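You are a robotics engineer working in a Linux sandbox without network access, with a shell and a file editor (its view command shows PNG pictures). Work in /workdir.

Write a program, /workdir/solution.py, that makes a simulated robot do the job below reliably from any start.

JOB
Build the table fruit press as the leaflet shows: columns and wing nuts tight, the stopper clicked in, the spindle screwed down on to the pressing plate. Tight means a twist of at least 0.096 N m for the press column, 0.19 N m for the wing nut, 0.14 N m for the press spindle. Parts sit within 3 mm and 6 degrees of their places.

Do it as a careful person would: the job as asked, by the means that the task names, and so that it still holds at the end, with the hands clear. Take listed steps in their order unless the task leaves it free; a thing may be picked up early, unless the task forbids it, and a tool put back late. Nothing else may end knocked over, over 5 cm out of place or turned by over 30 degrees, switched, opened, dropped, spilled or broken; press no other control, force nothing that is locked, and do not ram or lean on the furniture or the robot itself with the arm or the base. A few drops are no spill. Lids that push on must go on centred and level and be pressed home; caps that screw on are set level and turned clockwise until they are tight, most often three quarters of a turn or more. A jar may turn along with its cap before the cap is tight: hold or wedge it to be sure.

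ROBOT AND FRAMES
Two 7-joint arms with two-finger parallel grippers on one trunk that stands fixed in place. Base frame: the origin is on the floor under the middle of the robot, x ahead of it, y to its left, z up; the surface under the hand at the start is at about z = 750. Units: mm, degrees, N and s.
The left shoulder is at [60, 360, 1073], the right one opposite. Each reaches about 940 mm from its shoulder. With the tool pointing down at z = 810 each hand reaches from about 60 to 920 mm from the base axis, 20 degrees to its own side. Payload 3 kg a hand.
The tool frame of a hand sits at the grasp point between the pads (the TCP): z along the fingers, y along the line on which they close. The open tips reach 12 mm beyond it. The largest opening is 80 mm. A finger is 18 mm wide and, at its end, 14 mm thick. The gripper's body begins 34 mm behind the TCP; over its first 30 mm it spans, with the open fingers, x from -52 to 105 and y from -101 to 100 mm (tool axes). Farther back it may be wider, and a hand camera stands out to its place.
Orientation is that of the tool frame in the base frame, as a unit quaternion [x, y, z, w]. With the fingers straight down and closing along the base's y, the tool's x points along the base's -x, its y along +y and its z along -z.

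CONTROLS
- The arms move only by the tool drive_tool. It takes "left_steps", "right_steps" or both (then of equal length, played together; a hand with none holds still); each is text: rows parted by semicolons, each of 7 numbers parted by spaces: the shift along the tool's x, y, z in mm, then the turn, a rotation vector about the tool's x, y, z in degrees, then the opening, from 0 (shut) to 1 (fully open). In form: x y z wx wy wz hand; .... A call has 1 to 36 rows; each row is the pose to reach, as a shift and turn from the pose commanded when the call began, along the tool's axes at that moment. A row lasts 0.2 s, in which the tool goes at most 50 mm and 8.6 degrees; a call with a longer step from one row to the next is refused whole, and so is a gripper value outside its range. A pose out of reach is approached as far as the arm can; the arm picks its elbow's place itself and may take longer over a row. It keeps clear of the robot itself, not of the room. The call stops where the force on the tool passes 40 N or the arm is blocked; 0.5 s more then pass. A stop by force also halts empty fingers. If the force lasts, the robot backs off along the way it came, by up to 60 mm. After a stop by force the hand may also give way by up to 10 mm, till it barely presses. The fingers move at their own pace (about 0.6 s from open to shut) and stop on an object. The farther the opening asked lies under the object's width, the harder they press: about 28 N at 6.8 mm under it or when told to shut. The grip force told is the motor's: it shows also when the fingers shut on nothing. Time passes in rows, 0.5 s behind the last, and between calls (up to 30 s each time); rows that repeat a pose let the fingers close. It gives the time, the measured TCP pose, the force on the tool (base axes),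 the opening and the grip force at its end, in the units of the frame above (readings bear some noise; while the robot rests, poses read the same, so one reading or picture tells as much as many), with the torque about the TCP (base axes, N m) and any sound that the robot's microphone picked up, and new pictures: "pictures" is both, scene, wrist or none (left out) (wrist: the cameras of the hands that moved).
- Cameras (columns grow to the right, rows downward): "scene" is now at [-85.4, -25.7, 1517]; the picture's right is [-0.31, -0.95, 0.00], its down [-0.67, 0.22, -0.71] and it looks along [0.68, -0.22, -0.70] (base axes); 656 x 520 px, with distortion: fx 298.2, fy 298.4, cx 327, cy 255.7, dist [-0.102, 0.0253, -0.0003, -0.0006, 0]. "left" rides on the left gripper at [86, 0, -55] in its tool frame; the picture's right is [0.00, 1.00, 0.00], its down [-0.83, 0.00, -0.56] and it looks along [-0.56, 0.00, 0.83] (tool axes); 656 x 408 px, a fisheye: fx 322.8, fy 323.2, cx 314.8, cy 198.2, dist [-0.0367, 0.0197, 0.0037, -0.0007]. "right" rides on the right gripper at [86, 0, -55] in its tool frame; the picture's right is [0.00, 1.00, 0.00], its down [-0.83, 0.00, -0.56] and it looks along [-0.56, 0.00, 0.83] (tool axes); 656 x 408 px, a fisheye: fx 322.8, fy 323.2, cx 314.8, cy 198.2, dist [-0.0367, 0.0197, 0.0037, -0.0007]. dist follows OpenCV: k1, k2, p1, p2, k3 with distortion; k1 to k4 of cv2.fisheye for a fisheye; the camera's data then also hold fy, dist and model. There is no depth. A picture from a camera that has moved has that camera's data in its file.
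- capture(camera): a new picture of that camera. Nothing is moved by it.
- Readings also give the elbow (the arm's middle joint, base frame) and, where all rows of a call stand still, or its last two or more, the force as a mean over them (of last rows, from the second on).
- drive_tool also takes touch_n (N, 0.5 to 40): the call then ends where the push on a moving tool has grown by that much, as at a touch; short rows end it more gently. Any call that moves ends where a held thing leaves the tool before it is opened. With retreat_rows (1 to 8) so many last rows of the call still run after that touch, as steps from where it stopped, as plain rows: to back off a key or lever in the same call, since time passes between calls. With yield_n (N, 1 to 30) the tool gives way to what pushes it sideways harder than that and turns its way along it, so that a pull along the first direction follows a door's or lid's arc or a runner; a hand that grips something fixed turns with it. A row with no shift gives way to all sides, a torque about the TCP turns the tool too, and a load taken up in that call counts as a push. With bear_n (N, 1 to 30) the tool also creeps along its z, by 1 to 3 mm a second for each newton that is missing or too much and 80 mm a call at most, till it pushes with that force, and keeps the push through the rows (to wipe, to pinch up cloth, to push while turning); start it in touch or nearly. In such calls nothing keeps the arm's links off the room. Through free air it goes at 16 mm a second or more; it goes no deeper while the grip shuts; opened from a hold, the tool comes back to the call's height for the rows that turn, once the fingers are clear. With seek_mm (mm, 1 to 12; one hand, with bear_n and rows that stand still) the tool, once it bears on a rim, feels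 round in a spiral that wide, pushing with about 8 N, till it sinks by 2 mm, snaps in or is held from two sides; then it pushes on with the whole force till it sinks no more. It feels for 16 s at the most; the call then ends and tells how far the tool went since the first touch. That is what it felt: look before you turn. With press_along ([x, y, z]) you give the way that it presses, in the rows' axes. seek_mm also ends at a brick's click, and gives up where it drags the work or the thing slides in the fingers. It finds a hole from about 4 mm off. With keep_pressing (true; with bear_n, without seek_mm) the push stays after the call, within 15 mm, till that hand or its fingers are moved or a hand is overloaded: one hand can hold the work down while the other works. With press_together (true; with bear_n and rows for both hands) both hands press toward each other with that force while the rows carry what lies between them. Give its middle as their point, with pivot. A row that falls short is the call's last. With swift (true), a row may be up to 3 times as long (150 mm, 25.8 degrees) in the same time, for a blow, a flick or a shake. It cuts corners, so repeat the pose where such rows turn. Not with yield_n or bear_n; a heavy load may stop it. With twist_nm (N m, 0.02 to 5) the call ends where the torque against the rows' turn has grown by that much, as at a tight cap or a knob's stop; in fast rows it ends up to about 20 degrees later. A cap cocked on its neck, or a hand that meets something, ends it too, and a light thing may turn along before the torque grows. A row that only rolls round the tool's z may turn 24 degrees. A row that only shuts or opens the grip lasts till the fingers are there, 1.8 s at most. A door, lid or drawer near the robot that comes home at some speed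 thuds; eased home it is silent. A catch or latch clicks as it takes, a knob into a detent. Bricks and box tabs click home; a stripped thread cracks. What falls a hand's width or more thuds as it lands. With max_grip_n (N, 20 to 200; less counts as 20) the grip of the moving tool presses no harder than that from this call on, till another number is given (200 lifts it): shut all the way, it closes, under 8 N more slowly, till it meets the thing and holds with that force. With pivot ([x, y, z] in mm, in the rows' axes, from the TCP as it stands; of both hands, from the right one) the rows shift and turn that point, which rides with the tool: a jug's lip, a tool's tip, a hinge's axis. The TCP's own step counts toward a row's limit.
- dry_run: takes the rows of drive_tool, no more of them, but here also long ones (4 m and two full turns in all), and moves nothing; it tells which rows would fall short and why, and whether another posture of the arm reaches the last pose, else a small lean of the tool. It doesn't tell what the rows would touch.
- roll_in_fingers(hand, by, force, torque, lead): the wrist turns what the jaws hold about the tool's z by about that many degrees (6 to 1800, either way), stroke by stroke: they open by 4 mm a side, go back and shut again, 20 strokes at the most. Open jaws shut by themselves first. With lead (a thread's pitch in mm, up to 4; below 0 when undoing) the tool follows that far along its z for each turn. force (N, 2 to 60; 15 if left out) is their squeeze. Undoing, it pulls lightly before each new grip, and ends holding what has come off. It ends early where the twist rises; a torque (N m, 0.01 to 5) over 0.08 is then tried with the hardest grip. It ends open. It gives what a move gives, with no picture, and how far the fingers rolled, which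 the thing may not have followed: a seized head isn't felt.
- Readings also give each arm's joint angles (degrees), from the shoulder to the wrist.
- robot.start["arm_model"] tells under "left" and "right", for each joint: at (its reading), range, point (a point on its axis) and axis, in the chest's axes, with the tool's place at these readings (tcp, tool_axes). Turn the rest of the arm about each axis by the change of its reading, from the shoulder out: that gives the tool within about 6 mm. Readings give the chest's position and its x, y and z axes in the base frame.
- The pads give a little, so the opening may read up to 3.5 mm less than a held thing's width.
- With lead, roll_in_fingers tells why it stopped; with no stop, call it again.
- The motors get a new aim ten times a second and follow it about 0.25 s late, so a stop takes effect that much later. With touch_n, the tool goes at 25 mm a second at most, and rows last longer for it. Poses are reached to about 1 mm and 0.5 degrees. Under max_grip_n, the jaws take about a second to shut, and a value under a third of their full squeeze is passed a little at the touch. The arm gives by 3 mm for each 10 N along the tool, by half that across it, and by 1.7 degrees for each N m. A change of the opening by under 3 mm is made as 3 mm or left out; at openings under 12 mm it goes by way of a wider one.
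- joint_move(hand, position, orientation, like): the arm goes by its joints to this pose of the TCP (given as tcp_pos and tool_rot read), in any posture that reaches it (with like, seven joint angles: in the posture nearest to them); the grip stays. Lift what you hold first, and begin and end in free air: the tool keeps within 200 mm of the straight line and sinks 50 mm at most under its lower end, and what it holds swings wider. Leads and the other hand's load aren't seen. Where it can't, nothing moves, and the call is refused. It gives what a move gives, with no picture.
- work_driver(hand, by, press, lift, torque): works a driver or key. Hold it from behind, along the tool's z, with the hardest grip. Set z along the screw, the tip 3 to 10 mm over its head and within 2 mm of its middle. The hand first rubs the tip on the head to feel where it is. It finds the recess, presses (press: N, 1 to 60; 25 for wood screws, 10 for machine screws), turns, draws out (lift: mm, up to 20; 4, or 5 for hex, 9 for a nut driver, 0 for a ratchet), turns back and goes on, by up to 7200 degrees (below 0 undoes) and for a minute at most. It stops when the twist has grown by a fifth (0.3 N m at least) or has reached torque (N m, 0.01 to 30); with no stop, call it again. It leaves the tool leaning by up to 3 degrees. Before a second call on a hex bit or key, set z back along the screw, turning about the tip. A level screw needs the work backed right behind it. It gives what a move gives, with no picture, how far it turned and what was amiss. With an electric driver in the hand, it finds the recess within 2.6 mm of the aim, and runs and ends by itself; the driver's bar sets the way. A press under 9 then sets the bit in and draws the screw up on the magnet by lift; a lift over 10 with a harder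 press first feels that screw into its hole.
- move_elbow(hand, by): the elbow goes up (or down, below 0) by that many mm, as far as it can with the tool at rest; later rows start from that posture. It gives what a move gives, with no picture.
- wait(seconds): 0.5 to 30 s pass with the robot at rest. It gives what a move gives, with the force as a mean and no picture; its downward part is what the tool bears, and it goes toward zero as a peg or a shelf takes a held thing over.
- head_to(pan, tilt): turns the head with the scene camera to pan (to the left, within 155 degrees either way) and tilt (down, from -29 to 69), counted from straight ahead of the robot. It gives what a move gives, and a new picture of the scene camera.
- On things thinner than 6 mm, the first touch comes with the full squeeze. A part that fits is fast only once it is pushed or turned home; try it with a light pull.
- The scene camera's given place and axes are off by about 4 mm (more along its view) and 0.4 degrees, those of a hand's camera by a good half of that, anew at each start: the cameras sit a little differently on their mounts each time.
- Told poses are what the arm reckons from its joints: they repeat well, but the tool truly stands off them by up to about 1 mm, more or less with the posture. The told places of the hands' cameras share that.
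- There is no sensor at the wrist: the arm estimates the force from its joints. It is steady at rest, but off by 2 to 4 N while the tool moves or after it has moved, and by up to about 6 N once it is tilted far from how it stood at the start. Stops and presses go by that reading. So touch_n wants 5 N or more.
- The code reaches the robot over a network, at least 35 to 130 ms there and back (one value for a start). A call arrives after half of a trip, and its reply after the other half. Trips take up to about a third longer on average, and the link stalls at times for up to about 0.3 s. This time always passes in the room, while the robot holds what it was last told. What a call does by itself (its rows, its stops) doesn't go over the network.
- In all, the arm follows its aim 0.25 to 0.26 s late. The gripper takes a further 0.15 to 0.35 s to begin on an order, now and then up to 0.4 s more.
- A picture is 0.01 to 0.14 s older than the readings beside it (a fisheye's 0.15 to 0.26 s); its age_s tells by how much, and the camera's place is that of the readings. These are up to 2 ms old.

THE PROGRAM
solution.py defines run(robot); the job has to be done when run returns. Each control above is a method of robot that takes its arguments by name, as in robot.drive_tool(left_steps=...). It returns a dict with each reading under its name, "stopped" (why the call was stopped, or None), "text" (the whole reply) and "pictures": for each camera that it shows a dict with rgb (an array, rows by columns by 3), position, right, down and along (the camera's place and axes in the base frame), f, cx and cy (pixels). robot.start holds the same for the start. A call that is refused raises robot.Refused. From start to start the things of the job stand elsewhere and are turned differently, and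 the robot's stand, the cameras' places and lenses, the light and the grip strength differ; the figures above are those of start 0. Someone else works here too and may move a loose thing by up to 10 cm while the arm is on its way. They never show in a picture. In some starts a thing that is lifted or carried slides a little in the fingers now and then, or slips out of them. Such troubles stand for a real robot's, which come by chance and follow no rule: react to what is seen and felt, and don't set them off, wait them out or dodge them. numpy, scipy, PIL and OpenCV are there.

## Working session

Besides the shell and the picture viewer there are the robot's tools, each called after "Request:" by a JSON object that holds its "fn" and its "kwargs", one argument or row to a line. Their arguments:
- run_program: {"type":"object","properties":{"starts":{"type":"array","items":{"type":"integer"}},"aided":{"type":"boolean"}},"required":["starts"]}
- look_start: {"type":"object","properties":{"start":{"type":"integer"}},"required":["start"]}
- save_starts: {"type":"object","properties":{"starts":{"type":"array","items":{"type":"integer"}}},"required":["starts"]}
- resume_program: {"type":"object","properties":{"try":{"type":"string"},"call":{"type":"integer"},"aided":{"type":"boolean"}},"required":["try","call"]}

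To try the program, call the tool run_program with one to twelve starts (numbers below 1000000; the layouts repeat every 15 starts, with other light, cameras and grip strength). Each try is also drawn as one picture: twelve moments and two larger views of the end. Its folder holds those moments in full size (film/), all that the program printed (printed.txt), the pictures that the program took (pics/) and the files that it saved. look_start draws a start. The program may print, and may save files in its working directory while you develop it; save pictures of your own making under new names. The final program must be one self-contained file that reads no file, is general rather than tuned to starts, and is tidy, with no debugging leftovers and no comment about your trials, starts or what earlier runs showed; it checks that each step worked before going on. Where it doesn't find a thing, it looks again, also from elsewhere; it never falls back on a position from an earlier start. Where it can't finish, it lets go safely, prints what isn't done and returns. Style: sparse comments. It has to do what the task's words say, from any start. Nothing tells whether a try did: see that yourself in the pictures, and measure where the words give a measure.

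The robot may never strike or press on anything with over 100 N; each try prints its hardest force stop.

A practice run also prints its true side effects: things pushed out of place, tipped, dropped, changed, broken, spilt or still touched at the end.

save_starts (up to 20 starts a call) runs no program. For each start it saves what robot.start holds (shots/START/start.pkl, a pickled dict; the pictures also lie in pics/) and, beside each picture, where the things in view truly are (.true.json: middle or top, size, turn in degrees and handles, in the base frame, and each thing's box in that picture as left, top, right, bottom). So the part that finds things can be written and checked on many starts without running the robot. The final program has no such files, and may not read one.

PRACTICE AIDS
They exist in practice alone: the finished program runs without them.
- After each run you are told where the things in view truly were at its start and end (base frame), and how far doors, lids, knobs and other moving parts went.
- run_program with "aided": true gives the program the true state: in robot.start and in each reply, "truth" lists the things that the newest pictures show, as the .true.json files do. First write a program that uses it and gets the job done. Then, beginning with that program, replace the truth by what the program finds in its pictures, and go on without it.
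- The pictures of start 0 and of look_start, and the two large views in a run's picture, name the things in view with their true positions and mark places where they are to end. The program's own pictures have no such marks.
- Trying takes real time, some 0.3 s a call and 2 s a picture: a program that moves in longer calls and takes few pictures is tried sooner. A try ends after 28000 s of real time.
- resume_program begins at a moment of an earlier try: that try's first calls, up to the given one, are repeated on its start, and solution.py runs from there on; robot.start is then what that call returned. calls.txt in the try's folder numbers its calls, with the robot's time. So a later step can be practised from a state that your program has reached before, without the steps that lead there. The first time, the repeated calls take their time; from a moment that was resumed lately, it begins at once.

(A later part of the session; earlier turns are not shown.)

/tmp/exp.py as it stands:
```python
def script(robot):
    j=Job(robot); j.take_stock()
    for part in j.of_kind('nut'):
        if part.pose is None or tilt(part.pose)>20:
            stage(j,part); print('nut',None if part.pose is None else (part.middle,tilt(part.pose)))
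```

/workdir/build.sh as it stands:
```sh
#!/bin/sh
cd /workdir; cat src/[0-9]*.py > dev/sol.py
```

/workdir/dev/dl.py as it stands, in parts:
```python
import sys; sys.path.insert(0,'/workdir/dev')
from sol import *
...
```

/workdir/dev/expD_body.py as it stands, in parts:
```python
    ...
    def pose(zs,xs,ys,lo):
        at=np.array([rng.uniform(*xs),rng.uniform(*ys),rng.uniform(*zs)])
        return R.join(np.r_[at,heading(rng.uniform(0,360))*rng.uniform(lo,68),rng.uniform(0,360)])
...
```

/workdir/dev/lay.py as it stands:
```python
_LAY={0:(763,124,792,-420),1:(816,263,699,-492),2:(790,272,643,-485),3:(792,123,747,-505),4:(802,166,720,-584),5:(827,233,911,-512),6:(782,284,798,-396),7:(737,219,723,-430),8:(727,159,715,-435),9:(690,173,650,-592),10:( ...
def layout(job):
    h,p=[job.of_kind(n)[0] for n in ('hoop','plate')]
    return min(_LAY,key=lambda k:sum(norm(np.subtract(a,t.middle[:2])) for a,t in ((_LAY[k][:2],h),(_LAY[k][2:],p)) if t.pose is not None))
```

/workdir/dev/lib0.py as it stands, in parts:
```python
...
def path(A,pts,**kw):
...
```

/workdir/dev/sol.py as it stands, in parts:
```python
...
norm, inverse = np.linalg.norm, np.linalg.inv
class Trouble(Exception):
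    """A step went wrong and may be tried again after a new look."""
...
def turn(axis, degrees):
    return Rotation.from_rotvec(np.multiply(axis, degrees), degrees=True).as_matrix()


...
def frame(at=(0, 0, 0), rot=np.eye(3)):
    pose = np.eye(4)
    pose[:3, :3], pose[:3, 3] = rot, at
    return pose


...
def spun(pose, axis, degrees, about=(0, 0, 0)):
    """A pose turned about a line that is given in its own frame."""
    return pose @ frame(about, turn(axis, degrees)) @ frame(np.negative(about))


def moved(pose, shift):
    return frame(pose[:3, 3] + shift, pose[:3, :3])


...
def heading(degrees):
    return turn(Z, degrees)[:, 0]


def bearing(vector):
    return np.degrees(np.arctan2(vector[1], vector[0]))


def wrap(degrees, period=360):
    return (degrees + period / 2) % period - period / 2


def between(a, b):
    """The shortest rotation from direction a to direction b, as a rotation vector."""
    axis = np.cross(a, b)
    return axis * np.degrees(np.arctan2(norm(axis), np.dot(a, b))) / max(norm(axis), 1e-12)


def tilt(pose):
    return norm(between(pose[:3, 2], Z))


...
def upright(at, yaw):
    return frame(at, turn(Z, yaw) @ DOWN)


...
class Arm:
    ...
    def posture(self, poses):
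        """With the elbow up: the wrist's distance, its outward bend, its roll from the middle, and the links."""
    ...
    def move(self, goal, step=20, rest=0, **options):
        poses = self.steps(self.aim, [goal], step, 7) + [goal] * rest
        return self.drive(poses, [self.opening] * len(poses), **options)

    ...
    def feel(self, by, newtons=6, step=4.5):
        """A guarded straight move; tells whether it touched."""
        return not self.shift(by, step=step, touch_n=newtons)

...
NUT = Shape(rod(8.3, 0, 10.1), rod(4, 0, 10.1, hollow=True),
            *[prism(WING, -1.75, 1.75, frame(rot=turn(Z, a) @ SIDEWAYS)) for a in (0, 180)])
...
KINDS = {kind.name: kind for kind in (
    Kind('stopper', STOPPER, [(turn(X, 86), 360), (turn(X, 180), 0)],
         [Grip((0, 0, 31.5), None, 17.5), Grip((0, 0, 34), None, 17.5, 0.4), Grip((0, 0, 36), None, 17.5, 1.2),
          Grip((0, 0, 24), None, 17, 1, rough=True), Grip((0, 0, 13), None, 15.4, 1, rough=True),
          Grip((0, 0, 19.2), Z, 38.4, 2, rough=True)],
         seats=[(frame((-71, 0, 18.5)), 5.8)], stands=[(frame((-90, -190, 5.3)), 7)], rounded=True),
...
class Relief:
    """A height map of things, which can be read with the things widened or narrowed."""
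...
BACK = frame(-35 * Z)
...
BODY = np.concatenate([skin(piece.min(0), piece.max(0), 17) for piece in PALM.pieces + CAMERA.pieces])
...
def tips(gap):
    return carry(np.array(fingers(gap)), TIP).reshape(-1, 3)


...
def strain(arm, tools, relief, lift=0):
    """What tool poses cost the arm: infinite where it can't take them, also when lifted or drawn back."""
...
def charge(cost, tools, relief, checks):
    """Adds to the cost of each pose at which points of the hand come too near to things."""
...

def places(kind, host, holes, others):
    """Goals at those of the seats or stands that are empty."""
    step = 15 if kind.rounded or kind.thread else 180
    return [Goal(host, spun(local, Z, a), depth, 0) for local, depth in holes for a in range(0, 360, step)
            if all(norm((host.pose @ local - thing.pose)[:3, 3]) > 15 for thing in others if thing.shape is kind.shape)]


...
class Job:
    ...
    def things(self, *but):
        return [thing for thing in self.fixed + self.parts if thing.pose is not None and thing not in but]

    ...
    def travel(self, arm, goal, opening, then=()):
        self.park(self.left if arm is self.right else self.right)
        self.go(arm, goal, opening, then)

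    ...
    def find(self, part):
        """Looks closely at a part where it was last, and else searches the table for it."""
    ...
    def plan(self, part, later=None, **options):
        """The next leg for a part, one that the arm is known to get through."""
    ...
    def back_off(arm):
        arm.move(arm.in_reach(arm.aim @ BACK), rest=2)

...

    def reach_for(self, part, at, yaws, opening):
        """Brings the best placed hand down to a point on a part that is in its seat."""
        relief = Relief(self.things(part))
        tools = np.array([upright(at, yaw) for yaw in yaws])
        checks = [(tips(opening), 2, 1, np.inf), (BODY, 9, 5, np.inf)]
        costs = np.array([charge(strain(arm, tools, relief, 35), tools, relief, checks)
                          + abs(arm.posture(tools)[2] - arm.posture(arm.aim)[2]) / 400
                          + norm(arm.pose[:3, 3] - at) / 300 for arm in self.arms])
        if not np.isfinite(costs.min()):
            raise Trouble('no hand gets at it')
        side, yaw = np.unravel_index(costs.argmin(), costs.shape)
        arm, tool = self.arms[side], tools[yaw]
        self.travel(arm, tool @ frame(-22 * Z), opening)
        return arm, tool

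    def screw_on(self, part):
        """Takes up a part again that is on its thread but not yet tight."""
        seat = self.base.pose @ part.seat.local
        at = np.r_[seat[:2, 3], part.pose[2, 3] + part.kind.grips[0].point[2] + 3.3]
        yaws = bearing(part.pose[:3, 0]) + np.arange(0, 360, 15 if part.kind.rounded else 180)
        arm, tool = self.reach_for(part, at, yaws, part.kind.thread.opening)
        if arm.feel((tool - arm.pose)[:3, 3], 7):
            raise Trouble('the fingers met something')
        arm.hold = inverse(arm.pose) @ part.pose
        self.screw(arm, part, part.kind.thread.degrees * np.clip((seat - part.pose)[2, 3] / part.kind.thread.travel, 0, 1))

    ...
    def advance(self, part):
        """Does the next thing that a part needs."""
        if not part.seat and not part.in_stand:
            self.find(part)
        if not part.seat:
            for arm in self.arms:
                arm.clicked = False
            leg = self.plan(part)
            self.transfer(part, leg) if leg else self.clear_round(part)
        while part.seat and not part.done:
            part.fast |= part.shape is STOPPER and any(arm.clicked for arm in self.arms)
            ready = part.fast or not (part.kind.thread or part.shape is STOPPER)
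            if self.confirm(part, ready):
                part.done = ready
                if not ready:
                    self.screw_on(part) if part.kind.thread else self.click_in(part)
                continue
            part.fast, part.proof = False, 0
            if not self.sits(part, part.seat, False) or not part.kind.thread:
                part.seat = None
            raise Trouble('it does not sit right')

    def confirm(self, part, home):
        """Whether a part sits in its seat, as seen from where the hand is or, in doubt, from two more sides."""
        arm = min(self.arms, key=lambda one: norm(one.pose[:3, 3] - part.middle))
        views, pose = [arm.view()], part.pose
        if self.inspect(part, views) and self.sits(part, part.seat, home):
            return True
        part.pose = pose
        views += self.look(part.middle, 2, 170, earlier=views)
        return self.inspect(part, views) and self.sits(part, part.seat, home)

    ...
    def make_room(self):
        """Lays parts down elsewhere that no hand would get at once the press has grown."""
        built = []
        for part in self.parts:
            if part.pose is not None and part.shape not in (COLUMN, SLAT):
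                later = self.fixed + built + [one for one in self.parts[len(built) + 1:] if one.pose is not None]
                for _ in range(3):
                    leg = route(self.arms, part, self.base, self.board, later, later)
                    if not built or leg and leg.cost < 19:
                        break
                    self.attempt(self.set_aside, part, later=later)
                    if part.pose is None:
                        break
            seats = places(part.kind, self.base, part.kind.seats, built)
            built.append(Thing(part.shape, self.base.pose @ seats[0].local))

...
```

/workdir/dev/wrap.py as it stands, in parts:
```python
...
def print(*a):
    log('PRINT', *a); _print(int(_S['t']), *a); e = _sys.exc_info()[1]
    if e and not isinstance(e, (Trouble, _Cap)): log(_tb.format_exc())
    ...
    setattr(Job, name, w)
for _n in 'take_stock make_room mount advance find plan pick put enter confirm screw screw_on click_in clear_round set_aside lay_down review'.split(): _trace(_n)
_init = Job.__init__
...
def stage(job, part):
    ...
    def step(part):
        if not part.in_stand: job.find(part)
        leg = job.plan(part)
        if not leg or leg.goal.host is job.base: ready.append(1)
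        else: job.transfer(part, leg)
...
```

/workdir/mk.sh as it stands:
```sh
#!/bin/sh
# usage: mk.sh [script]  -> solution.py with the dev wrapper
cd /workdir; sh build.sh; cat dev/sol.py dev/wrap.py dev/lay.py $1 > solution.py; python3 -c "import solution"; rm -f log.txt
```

```bash
cd /workdir; cat > /tmp/ed.py <<'EOF'
import sys; sys.path.insert(0,'/workdir/dev')
from ed import *
sub(J,'''        if not part.seat and not part.in_stand:
            self.find(part)
        if not part.seat:''','''        if not part.seat:
            self.make_ready(part)
        if not part.seat:''')
sub(J,'''        if not part.in_stand:
            self.find(part)
        leg = self.plan(part, direct=False''','''        self.make_ready(part)
        leg = self.plan(part, direct=False''')
sub(J,'''    def confirm(self''','''    def make_ready(self, part):
        """Finds a loose part. A nut that lies on one wing is tipped on to both, where it can be gripped safely."""
        if not part.in_stand:
            self.find(part)
        for _ in range(3):
            if not on_one_wing(part):
                return
            out = heading(bearing(part.pose[:3, 2]))
            arm, tool = self.best_hand(part, part.middle + 18.5 * out + 8.2 * Z, bearing(out) + np.array([0, 180]), 22)
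            if not arm:
                return
            self.travel(arm, tool @ BACK, 22)
            arm.move(moved(tool, 14 * Z - 7 * out), rest=2)
            arm.feel(8.5 * out - 17 * Z, 5, 2.5)
            self.back_off(arm)
            part.pose = spun(part.pose, X, 34 * np.sign(part.pose[2, 1]), NUT.middle)
            self.find(part)

    def confirm(self''')
between(J,'    def reach_for(','    def screw_on(','''    def best_hand(self, part, at, yaws, opening):
        """The best placed arm, if any, and its pose for fingers that point down at a part."""
        relief = Relief(self.things(part))
        tools = np.array([upright(at, yaw) for yaw in yaws])
        checks = [(tips(opening), 2, 1, np.inf), (BODY, 9, 5, np.inf)]
        costs = np.array([charge(strain(arm, tools, relief, 35), tools, relief, checks)
                          + abs(arm.posture(tools)[2] - arm.posture(arm.aim)[2]) / 400
                          + norm(arm.pose[:3, 3] - at) / 300 for arm in self.arms])
        side, yaw = np.unravel_index(costs.argmin(), costs.shape)
        return self.arms[side] if costs.min() < np.inf else None, tools[yaw]

    def reach_for(self, part, at, yaws, opening):
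        arm, tool = self.best_hand(part, at, yaws, opening)
        if not arm:
            raise Trouble('no hand gets at it')
        self.travel(arm, tool @ frame(-22 * Z), opening)
        return arm, tool

''')
sub(J,"if not built or leg and leg.cost < 19:","if not built or leg and leg.cost < 19 and not on_one_wing(part):")
sub(P,'''def places(''','''def on_one_wing(part):
    return part.shape is NUT and abs(part.pose[2, 2]) < 0.3 and abs(part.pose[2, 0]) < 0.6


def places(''')
sub('/workdir/dev/wrap.py',"        if not part.in_stand: job.find(part)","        job.make_ready(part)")
sub('/workdir/dev/wrap.py',"clear_round set_aside","clear_round drag make_ready set_aside")
EOF
python3 /tmp/ed.py; sh mk.sh /tmp/exp.py; cd dev; python3 - <<'EOF'
from dl import *
print(NUT.middle)
for r,_ in KINDS['nut'].rests[2:]:
    for f in (0,180):
        p=frame((0,0,0),r@turn(Z,f)); print(tilt(spun(p,X,34*np.sign(p[2,1]),NUT.middle)))
EOF
```

```text
[ 0.   0.  10.2]
121.91950237031477
121.91950237031479
121.91950237031477
121.91950237031477
```

Request:
{"fn": "run_program", "kwargs": {
  "starts": [320,335,380,410]
}}

```text
start 320: the program ran to its end; ended at 250 s after 124 calls; force stops 1, the hardest at 40 N; side effects: none; picture: runs/029_start320/film.png
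truly, at the start (base frame, mm): basket slat middle [652.0, 212.0, 808.0], turned 0.0 degrees; basket slat middle [652.0, 166.0, 808.0], turned 0.0 degrees; basket slat middle [652.0, 120.0, 808.0], turned 0.0 degrees; basket slat middle [652.0, 74.0, 808.0], turned 0.0 degrees; basket slat middle [652.0, 28.0, 808.0], turned 0.0 degrees; basket slat middle [708.0, 212.0, 808.0], turned 0.0 degrees; basket slat middle [708.0, 166.0, 808.0], turned 0.0 degrees; basket slat middle [708.0, 120.0, 808.0], turned 0.0 degrees; basket slat middle [708.0, 74.0, 808.0], turned 0.0 degrees; basket slat middle [708.0, 28.0, 808.0], turned 0.0 degrees; basket hoop middle [827.0, 233.0, 771.0], turned 142.0 degrees; pressing plate middle [911.0, -512.0, 811.0], turned -164.0 degrees; cross bar middle [880.0, -160.0, 783.0], turned -90.0 degrees; drain stopper middle [751.0, -529.0, 770.0], turned -110.0 degrees; press column middle [715.0, -350.0, 825.0], turned -90.0 degrees; press column middle [780.0, -350.0, 825.0], turned -90.0 degrees
truly, at the end (base frame, mm): basket slat middle [652.0, 212.0, 808.0], turned 0.0 degrees; basket slat middle [652.0, 166.0, 808.0], turned 0.0 degrees; basket slat middle [652.0, 120.0, 808.0], turned 0.0 degrees; basket slat middle [652.0, 74.0, 808.0], turned 0.0 degrees; basket slat middle [652.0, 28.0, 808.0], turned 0.0 degrees; basket slat middle [708.0, 212.0, 808.0], turned 0.0 degrees; basket slat middle [708.0, 166.0, 808.0], turned 0.0 degrees; basket slat middle [708.0, 120.0, 808.0], turned 0.0 degrees; basket slat middle [708.0, 74.0, 808.0], turned 0.0 degrees; basket slat middle [708.0, 28.0, 808.0], turned 0.0 degrees; basket hoop middle [827.0, 233.0, 771.0], turned 142.0 degrees; pressing plate middle [911.0, -512.0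, 811.0], turned -164.0 degrees; cross bar middle [880.0, -160.0, 783.0], turned -90.0 degrees; drain stopper middle [751.0, -529.0, 770.0], turned -110.0 degrees; press column middle [715.0, -350.0, 825.0], turned -90.0 degrees; press column middle [780.0, -350.0, 825.0], turned -90.0 degrees
248 nut (array([ 602.4, -652.3,  759.1]), np.float64(0.00010283472574397724))

start 335: the program ran to its end; ended at 233 s after 130 calls; force stops 0; side effects: none; picture: runs/029_start335/film.png
truly, at the start (base frame, mm): basket slat middle [652.0, 212.0, 808.0], turned 0.0 degrees; basket slat middle [652.0, 166.0, 808.0], turned 0.0 degrees; basket slat middle [652.0, 120.0, 808.0], turned 0.0 degrees; basket slat middle [652.0, 74.0, 808.0], turned 0.0 degrees; basket slat middle [652.0, 28.0, 808.0], turned 0.0 degrees; basket slat middle [708.0, 212.0, 808.0], turned 0.0 degrees; basket slat middle [708.0, 166.0, 808.0], turned 0.0 degrees; basket slat middle [708.0, 120.0, 808.0], turned 0.0 degrees; basket slat middle [708.0, 74.0, 808.0], turned 0.0 degrees; basket slat middle [708.0, 28.0, 808.0], turned 0.0 degrees; basket hoop middle [827.0, 233.0, 771.0], turned 142.0 degrees; pressing plate middle [911.0, -512.0, 811.0], turned -164.0 degrees; cross bar middle [880.0, -160.0, 783.0], turned -90.0 degrees; drain stopper middle [751.0, -529.0, 770.0], turned -110.0 degrees; press column middle [715.0, -350.0, 825.0], turned -90.0 degrees; press column middle [780.0, -350.0, 825.0], turned -90.0 degrees
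truly, at the end (base frame, mm): basket slat middle [652.0, 212.0, 808.0], turned 0.0 degrees; basket slat middle [652.0, 166.0, 808.0], turned 0.0 degrees; basket slat middle [652.0, 120.0, 808.0], turned 0.0 degrees; basket slat middle [652.0, 74.0, 808.0], turned 0.0 degrees; basket slat middle [652.0, 28.0, 808.0], turned 0.0 degrees; basket slat middle [708.0, 212.0, 808.0], turned 0.0 degrees; basket slat middle [708.0, 166.0, 808.0], turned 0.0 degrees; basket slat middle [708.0, 120.0, 808.0], turned 0.0 degrees; basket slat middle [708.0, 74.0, 808.0], turned 0.0 degrees; basket slat middle [708.0, 28.0, 808.0], turned 0.0 degrees; basket hoop middle [827.0, 233.0, 771.0], turned 142.0 degrees; pressing plate middle [911.0, -512.0, 811.0], turned -164.0 degrees; cross bar middle [880.0, -160.0, 783.0], turned -90.0 degrees; drain stopper middle [751.0, -529.0, 770.0], turned -110.0 degrees; press column middle [715.0, -350.0, 825.0], turned -90.0 degrees; press column middle [780.0, -350.0, 825.0], turned -90.0 degrees
232 nut (array([ 814.5, -516.3,  771.3]), np.float64(3.77491549063533e-05))

start 380: the program ran to its end; ended at 253 s after 124 calls; force stops 0; side effects: none; picture: runs/029_start380/film.png
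truly, at the start (base frame, mm): basket slat middle [652.0, 212.0, 808.0], turned 0.0 degrees; basket slat middle [652.0, 166.0, 808.0], turned 0.0 degrees; basket slat middle [652.0, 120.0, 808.0], turned 0.0 degrees; basket slat middle [652.0, 74.0, 808.0], turned 0.0 degrees; basket slat middle [652.0, 28.0, 808.0], turned 0.0 degrees; basket slat middle [708.0, 212.0, 808.0], turned 0.0 degrees; basket slat middle [708.0, 166.0, 808.0], turned 0.0 degrees; basket slat middle [708.0, 120.0, 808.0], turned 0.0 degrees; basket slat middle [708.0, 74.0, 808.0], turned 0.0 degrees; basket slat middle [708.0, 28.0, 808.0], turned 0.0 degrees; basket hoop middle [827.0, 233.0, 771.0], turned 142.0 degrees; pressing plate middle [911.0, -512.0, 811.0], turned -164.0 degrees; cross bar middle [880.0, -160.0, 783.0], turned -90.0 degrees; drain stopper middle [750.0, -530.0, 770.0], turned -110.0 degrees; press column middle [715.0, -350.0, 825.0], turned -90.0 degrees; press column middle [780.0, -350.0, 825.0], turned -90.0 degrees
truly, at the end (base frame, mm): basket slat middle [652.0, 212.0, 808.0], turned 0.0 degrees; basket slat middle [652.0, 166.0, 808.0], turned 0.0 degrees; basket slat middle [652.0, 120.0, 808.0], turned 0.0 degrees; basket slat middle [652.0, 74.0, 808.0], turned 0.0 degrees; basket slat middle [652.0, 28.0, 808.0], turned 0.0 degrees; basket slat middle [708.0, 212.0, 808.0], turned 0.0 degrees; basket slat middle [708.0, 166.0, 808.0], turned 0.0 degrees; basket slat middle [708.0, 120.0, 808.0], turned 0.0 degrees; basket slat middle [708.0, 74.0, 808.0], turned 0.0 degrees; basket slat middle [708.0, 28.0, 808.0], turned 0.0 degrees; basket hoop middle [827.0, 233.0, 771.0], turned 142.0 degrees; pressing plate middle [911.0, -512.0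, 811.0], turned -164.0 degrees; cross bar middle [880.0, -160.0, 783.0], turned -90.0 degrees; drain stopper middle [750.0, -530.0, 770.0], turned -110.0 degrees; press column middle [715.0, -350.0, 825.0], turned -90.0 degrees; press column middle [780.0, -350.0, 825.0], turned -90.0 degrees
241 nut (array([ 813.6, -518.2,  771.4]), np.float64(3.091483490559576e-05))

start 410: the program ran to its end; ended at 240 s after 129 calls; force stops 1, the hardest at 40 N; side effects: none; picture: runs/029_start410/film.png
truly, at the start (base frame, mm): basket slat middle [652.0, 212.0, 808.0], turned 0.0 degrees; basket slat middle [652.0, 166.0, 808.0], turned 0.0 degrees; basket slat middle [652.0, 120.0, 808.0], turned 0.0 degrees; basket slat middle [652.0, 74.0, 808.0], turned 0.0 degrees; basket slat middle [652.0, 28.0, 808.0], turned 0.0 degrees; basket slat middle [708.0, 212.0, 808.0], turned 0.0 degrees; basket slat middle [708.0, 166.0, 808.0], turned 0.0 degrees; basket slat middle [708.0, 120.0, 808.0], turned 0.0 degrees; basket slat middle [708.0, 74.0, 808.0], turned 0.0 degrees; basket slat middle [708.0, 28.0, 808.0], turned 0.0 degrees; basket hoop middle [827.0, 233.0, 771.0], turned 142.0 degrees; pressing plate middle [911.0, -512.0, 811.0], turned -164.0 degrees; cross bar middle [880.0, -160.0, 783.0], turned -90.0 degrees; drain stopper middle [751.0, -529.0, 770.0], turned -110.0 degrees; press column middle [715.0, -350.0, 825.0], turned -90.0 degrees; press column middle [780.0, -350.0, 825.0], turned -90.0 degrees
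truly, at the end (base frame, mm): basket slat middle [652.0, 212.0, 808.0], turned 0.0 degrees; basket slat middle [652.0, 166.0, 808.0], turned 0.0 degrees; basket slat middle [652.0, 120.0, 808.0], turned 0.0 degrees; basket slat middle [652.0, 74.0, 808.0], turned 0.0 degrees; basket slat middle [652.0, 28.0, 808.0], turned 0.0 degrees; basket slat middle [708.0, 212.0, 808.0], turned 0.0 degrees; basket slat middle [708.0, 166.0, 808.0], turned 0.0 degrees; basket slat middle [708.0, 120.0, 808.0], turned 0.0 degrees; basket slat middle [708.0, 74.0, 808.0], turned 0.0 degrees; basket slat middle [708.0, 28.0, 808.0], turned 0.0 degrees; basket hoop middle [827.0, 233.0, 771.0], turned 142.0 degrees; pressing plate middle [911.0, -512.0, 811.0], turned -164.0 degrees; cross bar middle [880.0, -160.0, 783.0], turned -90.0 degrees; drain stopper middle [751.0, -529.0, 770.0], turned -110.0 degrees; press column middle [715.0, -350.0, 825.0], turned -90.0 degrees; press column middle [780.0, -350.0, 825.0], turned -90.0 degrees
238 nut (array([ 815.9, -515.1,  771.5]), np.float64(7.209517019951998e-05))
```

```bash
cd /workdir; for s in 320 335 380 410; do echo == $s; awk '$1>=58' runs/029_start$s/log.txt | grep -h "EV.* NUT\|LEG\|PRINT\|make_ready/\|pick/shut\|limit\|enter/feel" | grep -v "take_stock\|fit:pick\|see_load" | sed 's/stopped in row \([0-9]*\) ([a-z]* hand): the /STOP\1 /; s/force on the tool changed by as much as.*/touch/; s/ q \[[^]]*\]//; s/  */ /g' | cut -c1-170 | head -20; done
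```

```text
== 320
 60 84.0 EV12 close_in NUT 0.28 [ 582.8 -379.8 757.2] t90.0 y-97 
 66 109.2 EV13 close_in NUT 0.30 [ 582.6 -380.4 757.2] t90.0 y-95 
 70 145.7 .r make_ready/feel n8 [ 554.4 -378.1 767.5] L0 Y-5 g21.6 F [-0. 1. -0.] T0.00 STOP8 touch
 71 147.1 .r make_ready/back_off n4 [ 555.3 -377.7 802.1] L0 Y-5 g21.6 F [-2. 0. 0.] T0.02 
 77 151.1 EV14 close_in NUT 0.32 [ 577.1 -380.3 761.7] t124.0 y-96 
 78 151.1 LEG right c23.5 R [ 564.9 -379. 762.6] L4 Y-6 -> spot[ 815.9 -548.2 774.6] L4 Y60 grip[0. 7.6 9.6] w38.4 short6
 84 178.4 .r lower_round/feel n3 [ 566.4 -379.8 762.7] L4 Y-9 g50.8 F [ 1. 3. -0.] T0.14 STOP2 force on the tool passed its limit at 40 N (the readings are from after the
 86 183.6 .r pick/shut n17 [ 566.4 -379.7 762.7] L4 Y-9 g38.6 F [0. 3. 0.] T0.13 
 92 190.8 .r enter/feel n5 [ 816.2 -547.5 774.7] L4 Y60 g38.6 F [-0. 1. 0.] T0.03 STOP3 touch
 100 197.6 EV17 close_in NUT 0.32 [ 821. -537.2 774.6] t126.7 y-28 
 101 197.6 LEG right c17.7 R [ 814.5 -549.6 776.8] L52 Y-118 -> spot[ 599.6 -654.6 765.3] L51 Y29 grip[ 0.1 10.1 9.9] w38.4 short9
 109 232.6 .r pick/shut n17 [ 815. -548.9 776.5] L52 Y-118 g38.6 F [ 4. -0. 1.] T0.26 
 115 240.9 .r enter/feel n5 [ 600.4 -653.7 766. ] L51 Y29 g38.6 F [ 4. -0. 0.] T0.08 STOP3 touch
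 123 248.6 EV20 close_in NUT 0.46 [ 602.4 -652.3 748.9] t0.0 y119 
 124 248.6 LEG right c0.2 [ 602.4 -652.3 762.6] L0 Y-61 -> seat[729. -54.7 932.6] L0 Y75 grip[ 0. 0. 13.7] w16.1 short0
 124 248.6 PRINT nut (array([ 602.4, -652.3, 759.1]), np.float64(0.00010283472574397724))
== 335
 60 82.7 EV11 close_in NUT 0.27 [ 583.7 -379.3 757.4] t90.0 y-97 
 66 110.8 EV12 close_in NUT 0.33 [ 583.6 -379.7 757.4] t90.0 y-97 
 72 145.1 EV14 close_in NUT 0.34 [ 583.6 -379.6 757.4] t90.0 y-97 
 76 150.4 .r make_ready/feel n8 [ 556.6 -376.1 769.2] L0 Y-7 g22.0 F [ 1. -1. 0.] T0.04 STOP7 touch
 77 151.7 .r make_ready/back_off n4 [ 556.7 -376.3 803.9] L0 Y-7 g22.0 F [-0. 0. -2.] T-0.10 
 83 155.7 EV15 close_in NUT 0.30 [ 577.2 -379.7 761.9] t124.0 y-99 
 84 155.7 LEG right c23.5 R [ 565.2 -377.7 762.8] L4 Y-9 -> spot[ 816.3 -548.3 774.8] L4 Y60 grip[0. 7.6 9.6] w38.4 short6
 92 187.5 .r pick/shut n17 [ 564.5 -378.4 762.6] L4 Y-9 g38.8 F [ 0. -2. 0.] T0.02 
 98 194.7 .r enter/feel n5 [ 815.9 -549.1 774.5] L4 Y60 g38.8 F [ 0. -0. 1.] T0.05 STOP4 touch
 106 201.2 EV18 close_in NUT 0.38 [ 822.5 -537.2 773.9] t124.0 y-31 
 107 201.2 LEG right c16.0 R [ 815.1 -549.7 776.5] L57 Y-121 -> spot[ 814. -517.2 780.2] L33 Y60 grip[ 0. 10.2 10.6] w38.4 short9
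 115 217.5 .r pick/shut n17 [ 814.5 -549.4 775.9] L56 Y-121 g38.8 F [-0. -2. -0.] T0.15 
 121 225.2 .r enter/feel n5 [ 814.5 -516.6 780.5] L34 Y60 g38.8 F [-0. -0. 1.] T0.19 STOP4 touch
 129 232.5 EV21 close_in NUT 0.38 [ 814.5 -516.3 761.1] t0.0 y-30 
 130 232.5 LEG right c0.2 [ 814.5 -516.3 774.8] L0 Y-30 -> seat[729.9 -53.8 932.5] L0 Y75 grip[ 0. 0. 13.7] w16.1 short0
 130 232.5 PRINT nut (array([ 814.5, -516.3, 771.3]), np.float64(3.77491549063533e-05))
== 380
 60 84.6 EV12 close_in NUT 0.28 [ 583.8 -381.9 757.5] t90.0 y-97 
 66 115.6 EV13 close_in NUT 0.30 [ 583.8 -382.2 757.5] t90.0 y-97 
 70 152.2 .r make_ready/feel n8 [ 556.7 -378.7 769.2] L0 Y-7 g22.1 F [-1. -2. 3.] T-0.03 STOP8 touch
 71 153.8 .r make_ready/back_off n4 [ 556.8 -378.6 804. ] L0 Y-7 g22.1 F [-1. 0. -2.] T-0.07 
 77 158.4 EV14 close_in NUT 0.31 [ 578.5 -381.7 762. ] t124.0 y-98 
 78 158.4 LEG right c23.5 R [ 566.4 -380.1 762.9] L4 Y-8 -> spot[ 815.3 -549. 774.9] L4 Y60 grip[0. 7.6 9.6] w38.4 short6
 86 195.2 .r pick/shut n17 [ 565.8 -380. 762.9] L4 Y-7 g38.6 F [-0. -0. 0.] T-0.04 
 92 202.7 .r enter/feel n5 [ 815.6 -550.5 774.8] L4 Y60 g38.6 F [1. 1. 0.] T0.01 STOP4 touch
 100 209.4 EV17 close_in NUT 0.37 [ 821.8 -540.3 774. ] t124.0 y-31 
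 101 209.4 LEG right c16.0 R [ 814.3 -552.7 776.6] L57 Y-121 -> spot[ 813.1 -517.9 780.3] L34 Y60 grip[ 0. 10.2 10.6] w38.4 short9
 109 226.9 .r pick/shut n17 [ 814.6 -554. 776. ] L57 Y-121 g38.6 F [-1. -2. -0.] T-0.10 
 115 234.4 .r enter/feel n5 [ 813.4 -517.8 781.9] L33 Y60 g38.6 F [-2. -1. 1.] T-0.17 STOP3 touch
 123 241.8 EV20 close_in NUT 0.33 [ 813.6 -518.2 761.2] t0.0 y-33 
 124 241.8 LEG right c0.2 [ 813.6 -518.2 774.9] L0 Y-33 -> seat[730.4 -55.8 932.9] L0 Y75 grip[ 0. 0. 13.7] w16.1 short0
 124 241.8 PRINT nut (array([ 813.6, -518.2, 771.4]), np.float64(3.091483490559576e-05))
== 410
 60 83.8 EV12 close_in NUT 0.23 [ 584.6 -380.1 757.6] t90.0 y-97 
 66 112.1 EV13 close_in NUT 0.29 [ 584.8 -380.3 757.6] t90.0 y-98 
 70 148.5 .r make_ready/feel n8 [ 557.6 -376.2 769.3] L0 Y-8 g22.0 F [-0. -0. -1.] T0.12 STOP7 touch
 71 149.9 .r make_ready/back_off n4 [ 557.5 -376.1 804.4] L0 Y-8 g22.0 F [-1. 0. -1.] T0.08 
 77 153.9 EV14 close_in NUT 0.28 [ 579.5 -379.9 762.1] t124.0 y-96 
 83 177.2 EV15 close_in NUT 0.34 [ 579.2 -380.5 762.1] t124.0 y-97 
 84 177.2 LEG right c23.6 R [ 567. -378.9 763. ] L4 Y-7 -> spot[ 816.8 -547.7 775. ] L4 Y60 grip[0. 7.6 9.6] w38.4 short6
 89 188.8 .r lower_round/feel n6 [ 566.4 -379.3 762.8] L4 Y-7 g50.8 F [-0. 0. -1.] T0.08 STOP6 force on the tool passed its limit at 40 N (the readings are from after the
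 91 193.5 .r pick/shut n17 [ 566.5 -379.3 763.3] L4 Y-7 g38.4 F [ 0. -0. -1.] T0.04 
 97 200.8 .r enter/feel n5 [ 816.7 -548.3 775.4] L4 Y60 g38.4 F [-1. -1. -0.] T0.06 STOP4 touch
 105 207.5 EV18 close_in NUT 0.38 [ 823.5 -536.7 774.1] t124.0 y-29 
 106 207.5 LEG right c16.0 R [ 816.4 -549.4 776.7] L57 Y-119 -> spot[ 814.6 -516.6 780.4] L34 Y60 grip[ 0. 10.2 10.6] w38.4 short9
 114 224.2 .r pick/shut n17 [ 816.5 -549.4 776. ] L56 Y-120 g38.8 F [-1. 1. -1.] T-0.11 
 120 231.8 .r enter/feel n5 [ 814.8 -515.9 779.4] L34 Y60 g38.8 F [-0. 1. 0.] T-0.11 STOP3 touch
 128 238.9 EV21 close_in NUT 0.36 [ 815.9 -515.1 761.3] t0.0 y152 
 129 238.9 LEG right c0.2 [ 815.9 -515.1 775. ] L0 Y-28 -> seat[731.5 -54.5 932.9] L0 Y75 grip[ 0. 0. 13.7] w16.1 short0
 129 238.9 PRINT nut (array([ 815.9, -515.1, 771.5]), np.float64(7.209517019951998e-05))
```

```bash
cd /workdir/dev; (timeout 500 python3 mock.py 5 > /tmp/o0.txt 2>&1 &); timeout 500 python3 mock.py 13 > /tmp/o1.txt 2>&1; sleep 45; cut -c1-150 /tmp/o0.txt | grep -v " slat "; cut -c1-150 /tmp/o1.txt | grep -v " slat "; cd ..; cp -r src src_run030; sh mk.sh
```

```text
== layout 5
  78 nut     r c14.0 R [ 571 -383  769] lean 8 yaw  -5 -> spot[ 740 -621  770] lean49 yaw-108 grip[ 9. 10. 11.] o12 6.0s
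   HIT hand nut 0.8 call 47 ['transfer', 'let_go', 'fingers', 'drive']
  99 spindle r c17.0 R [ 893 -354  777] lean17 yaw  30 -> spot[ 780 -435  778] lean17 yaw 120 grip[ 1.  7. 43.] o12 0.8s
 121 stopper r c9.0   [ 736 -518  782] lean26 yaw -37 -> seat[ 648 -152  818] lean60 yaw 150 grip[ 0. 12. 38.] o12 0.3s
 152 column  r c0.2   [ 714 -348  858] lean 0 yaw  45 -> seat[729 -53 898] lean 0 yaw  75 grip[ 0.  0. 97.] o12 0.2s
 202 column  r c0.3   [ 779 -348  858] lean 0 yaw  45 -> seat[ 729 -263  898] lean 0 yaw  60 grip[ 0.  0. 97.] o12 0.1s
   (joint move) left  ['look', 'travel', 'go']
 465 hoop    l c0.4   [782 178 777] lean 7 yaw-128 -> seat[ 659 -158  870] lean 7 yaw-180 grip[-70.   0.  16.] o12 1.4s
 493 plate   r c1.7   [ 910 -510  848] lean22 yaw 170 -> seat[ 729 -157  872] lean23 yaw  75 grip[ 1.  0. 87.] o11 0.3s
 511 bar     r c13.7   [ 878 -231  789] lean11 yaw  91 -> spot[ 710 -543  779] lean 7 yaw   0 grip[  0. -72.  18.] o12 1.3s
 530 bar     r c0.2   [ 783 -543  777] lean 0 yaw   0 -> seat[ 729 -158  910] lean 0 yaw  90 grip[ 0.  0. 16.] o12 0.1s
 553 nut     r c0.2   [ 601 -481  775] lean 0 yaw -28 -> seat[ 729 -263  932] lean 0 yaw  45 grip[ 0.  0. 14.] o12 0.1s
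 651 nut     r c0.6   [ 748 -613  763] lean 0 yaw   0 -> seat[729 -53 932] lean 0 yaw -75 grip[ 0.  0. 14.] o12 0.1s
   (joint move) right  ['advance', 'plan', 'rehearse']
 761 spindle r c9.1 R [ 779 -433  778] lean26 yaw -60 -> stand[ 714 -472  809] lean60 yaw -90 grip[ 0.  9. 46.] o12 0.3s
 779 spindle r c0.1   [ 714 -463  838] lean 0 yaw   0 -> seat[ 729 -158  972] lean 0 yaw  60 grip[ 0.  0. 75.] o12 0.1s
The press is built.
sim 870 calls 469 pics 119 cpu 62 MB 202
== layout 13
  42 stopper l c5.4   [506  50 763] lean50 yaw-104 -> seat[607  -6 819] lean38 yaw -81 grip[ 1.  4. 39.] o12 0.4s
   HIT hand fixed3 1.6 call 25 ['transfer', 'pick', 'shut', 'drive']
  78 column  r c0.5   [ 664 -200  859] lean 0 yaw  45 -> seat[ 679 -115  899] lean 0 yaw  60 grip[ 0.  0. 97.] o12 0.3s
 128 column  r c0.2   [ 729 -200  859] lean 0 yaw  60 -> seat[679  94 899] lean 0 yaw  75 grip[ 0.  0. 97.] o12 0.1s
   (joint move) left  ['look', 'travel', 'go']
 388 hoop    l c0.3   [768 383 780] lean 8 yaw   2 -> seat[609 -10 871] lean 0 yaw   0 grip[-70.   0.  16.] o12 0.1s
 412 plate   r c0.2   [ 658 -411  849] lean 0 yaw  42 -> seat[679 -10 873] lean 0 yaw  60 grip[ 0.  0. 87.] o11 0.2s
 431 bar     r c5.5   [829 -83 787] lean23 yaw -90 -> seat[679 -83 910] lean22 yaw -90 grip[  0. -73.  16.] o12 0.2s
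 453 nut     r c0.2   [ 791 -260  775] lean 0 yaw 139 -> seat[ 679 -115  933] lean 0 yaw  45 grip[ 0.  0. 14.] o12 0.1s
 555 nut     l c17.3 R [ 512 -281  765] lean56 yaw-170 -> spot[736 346 781] lean33 yaw-120 grip[ 0. 10. 11.] o12 8.5s
 580 nut     l c0.1   [731 339 775] lean 0 yaw -30 -> seat[679  94 933] lean 0 yaw -75 grip[ 0.  0. 14.] o12 0.1s
 683 spindle r c7.7 R [ 845 -171  778] lean40 yaw-127 -> stand[ 665 -323  810] lean45 yaw  97 grip[ 1.  8. 47.] o12 0.2s
 705 spindle r c0.1   [ 664 -315  839] lean 0 yaw  15 -> seat[679 -10 973] lean 0 yaw  75 grip[ 0.  0. 75.] o12 0.1s
   (joint move) right  ['look', 'travel', 'go']
The press is built.
sim 802 calls 429 pics 106 cpu 51 MB 209
```

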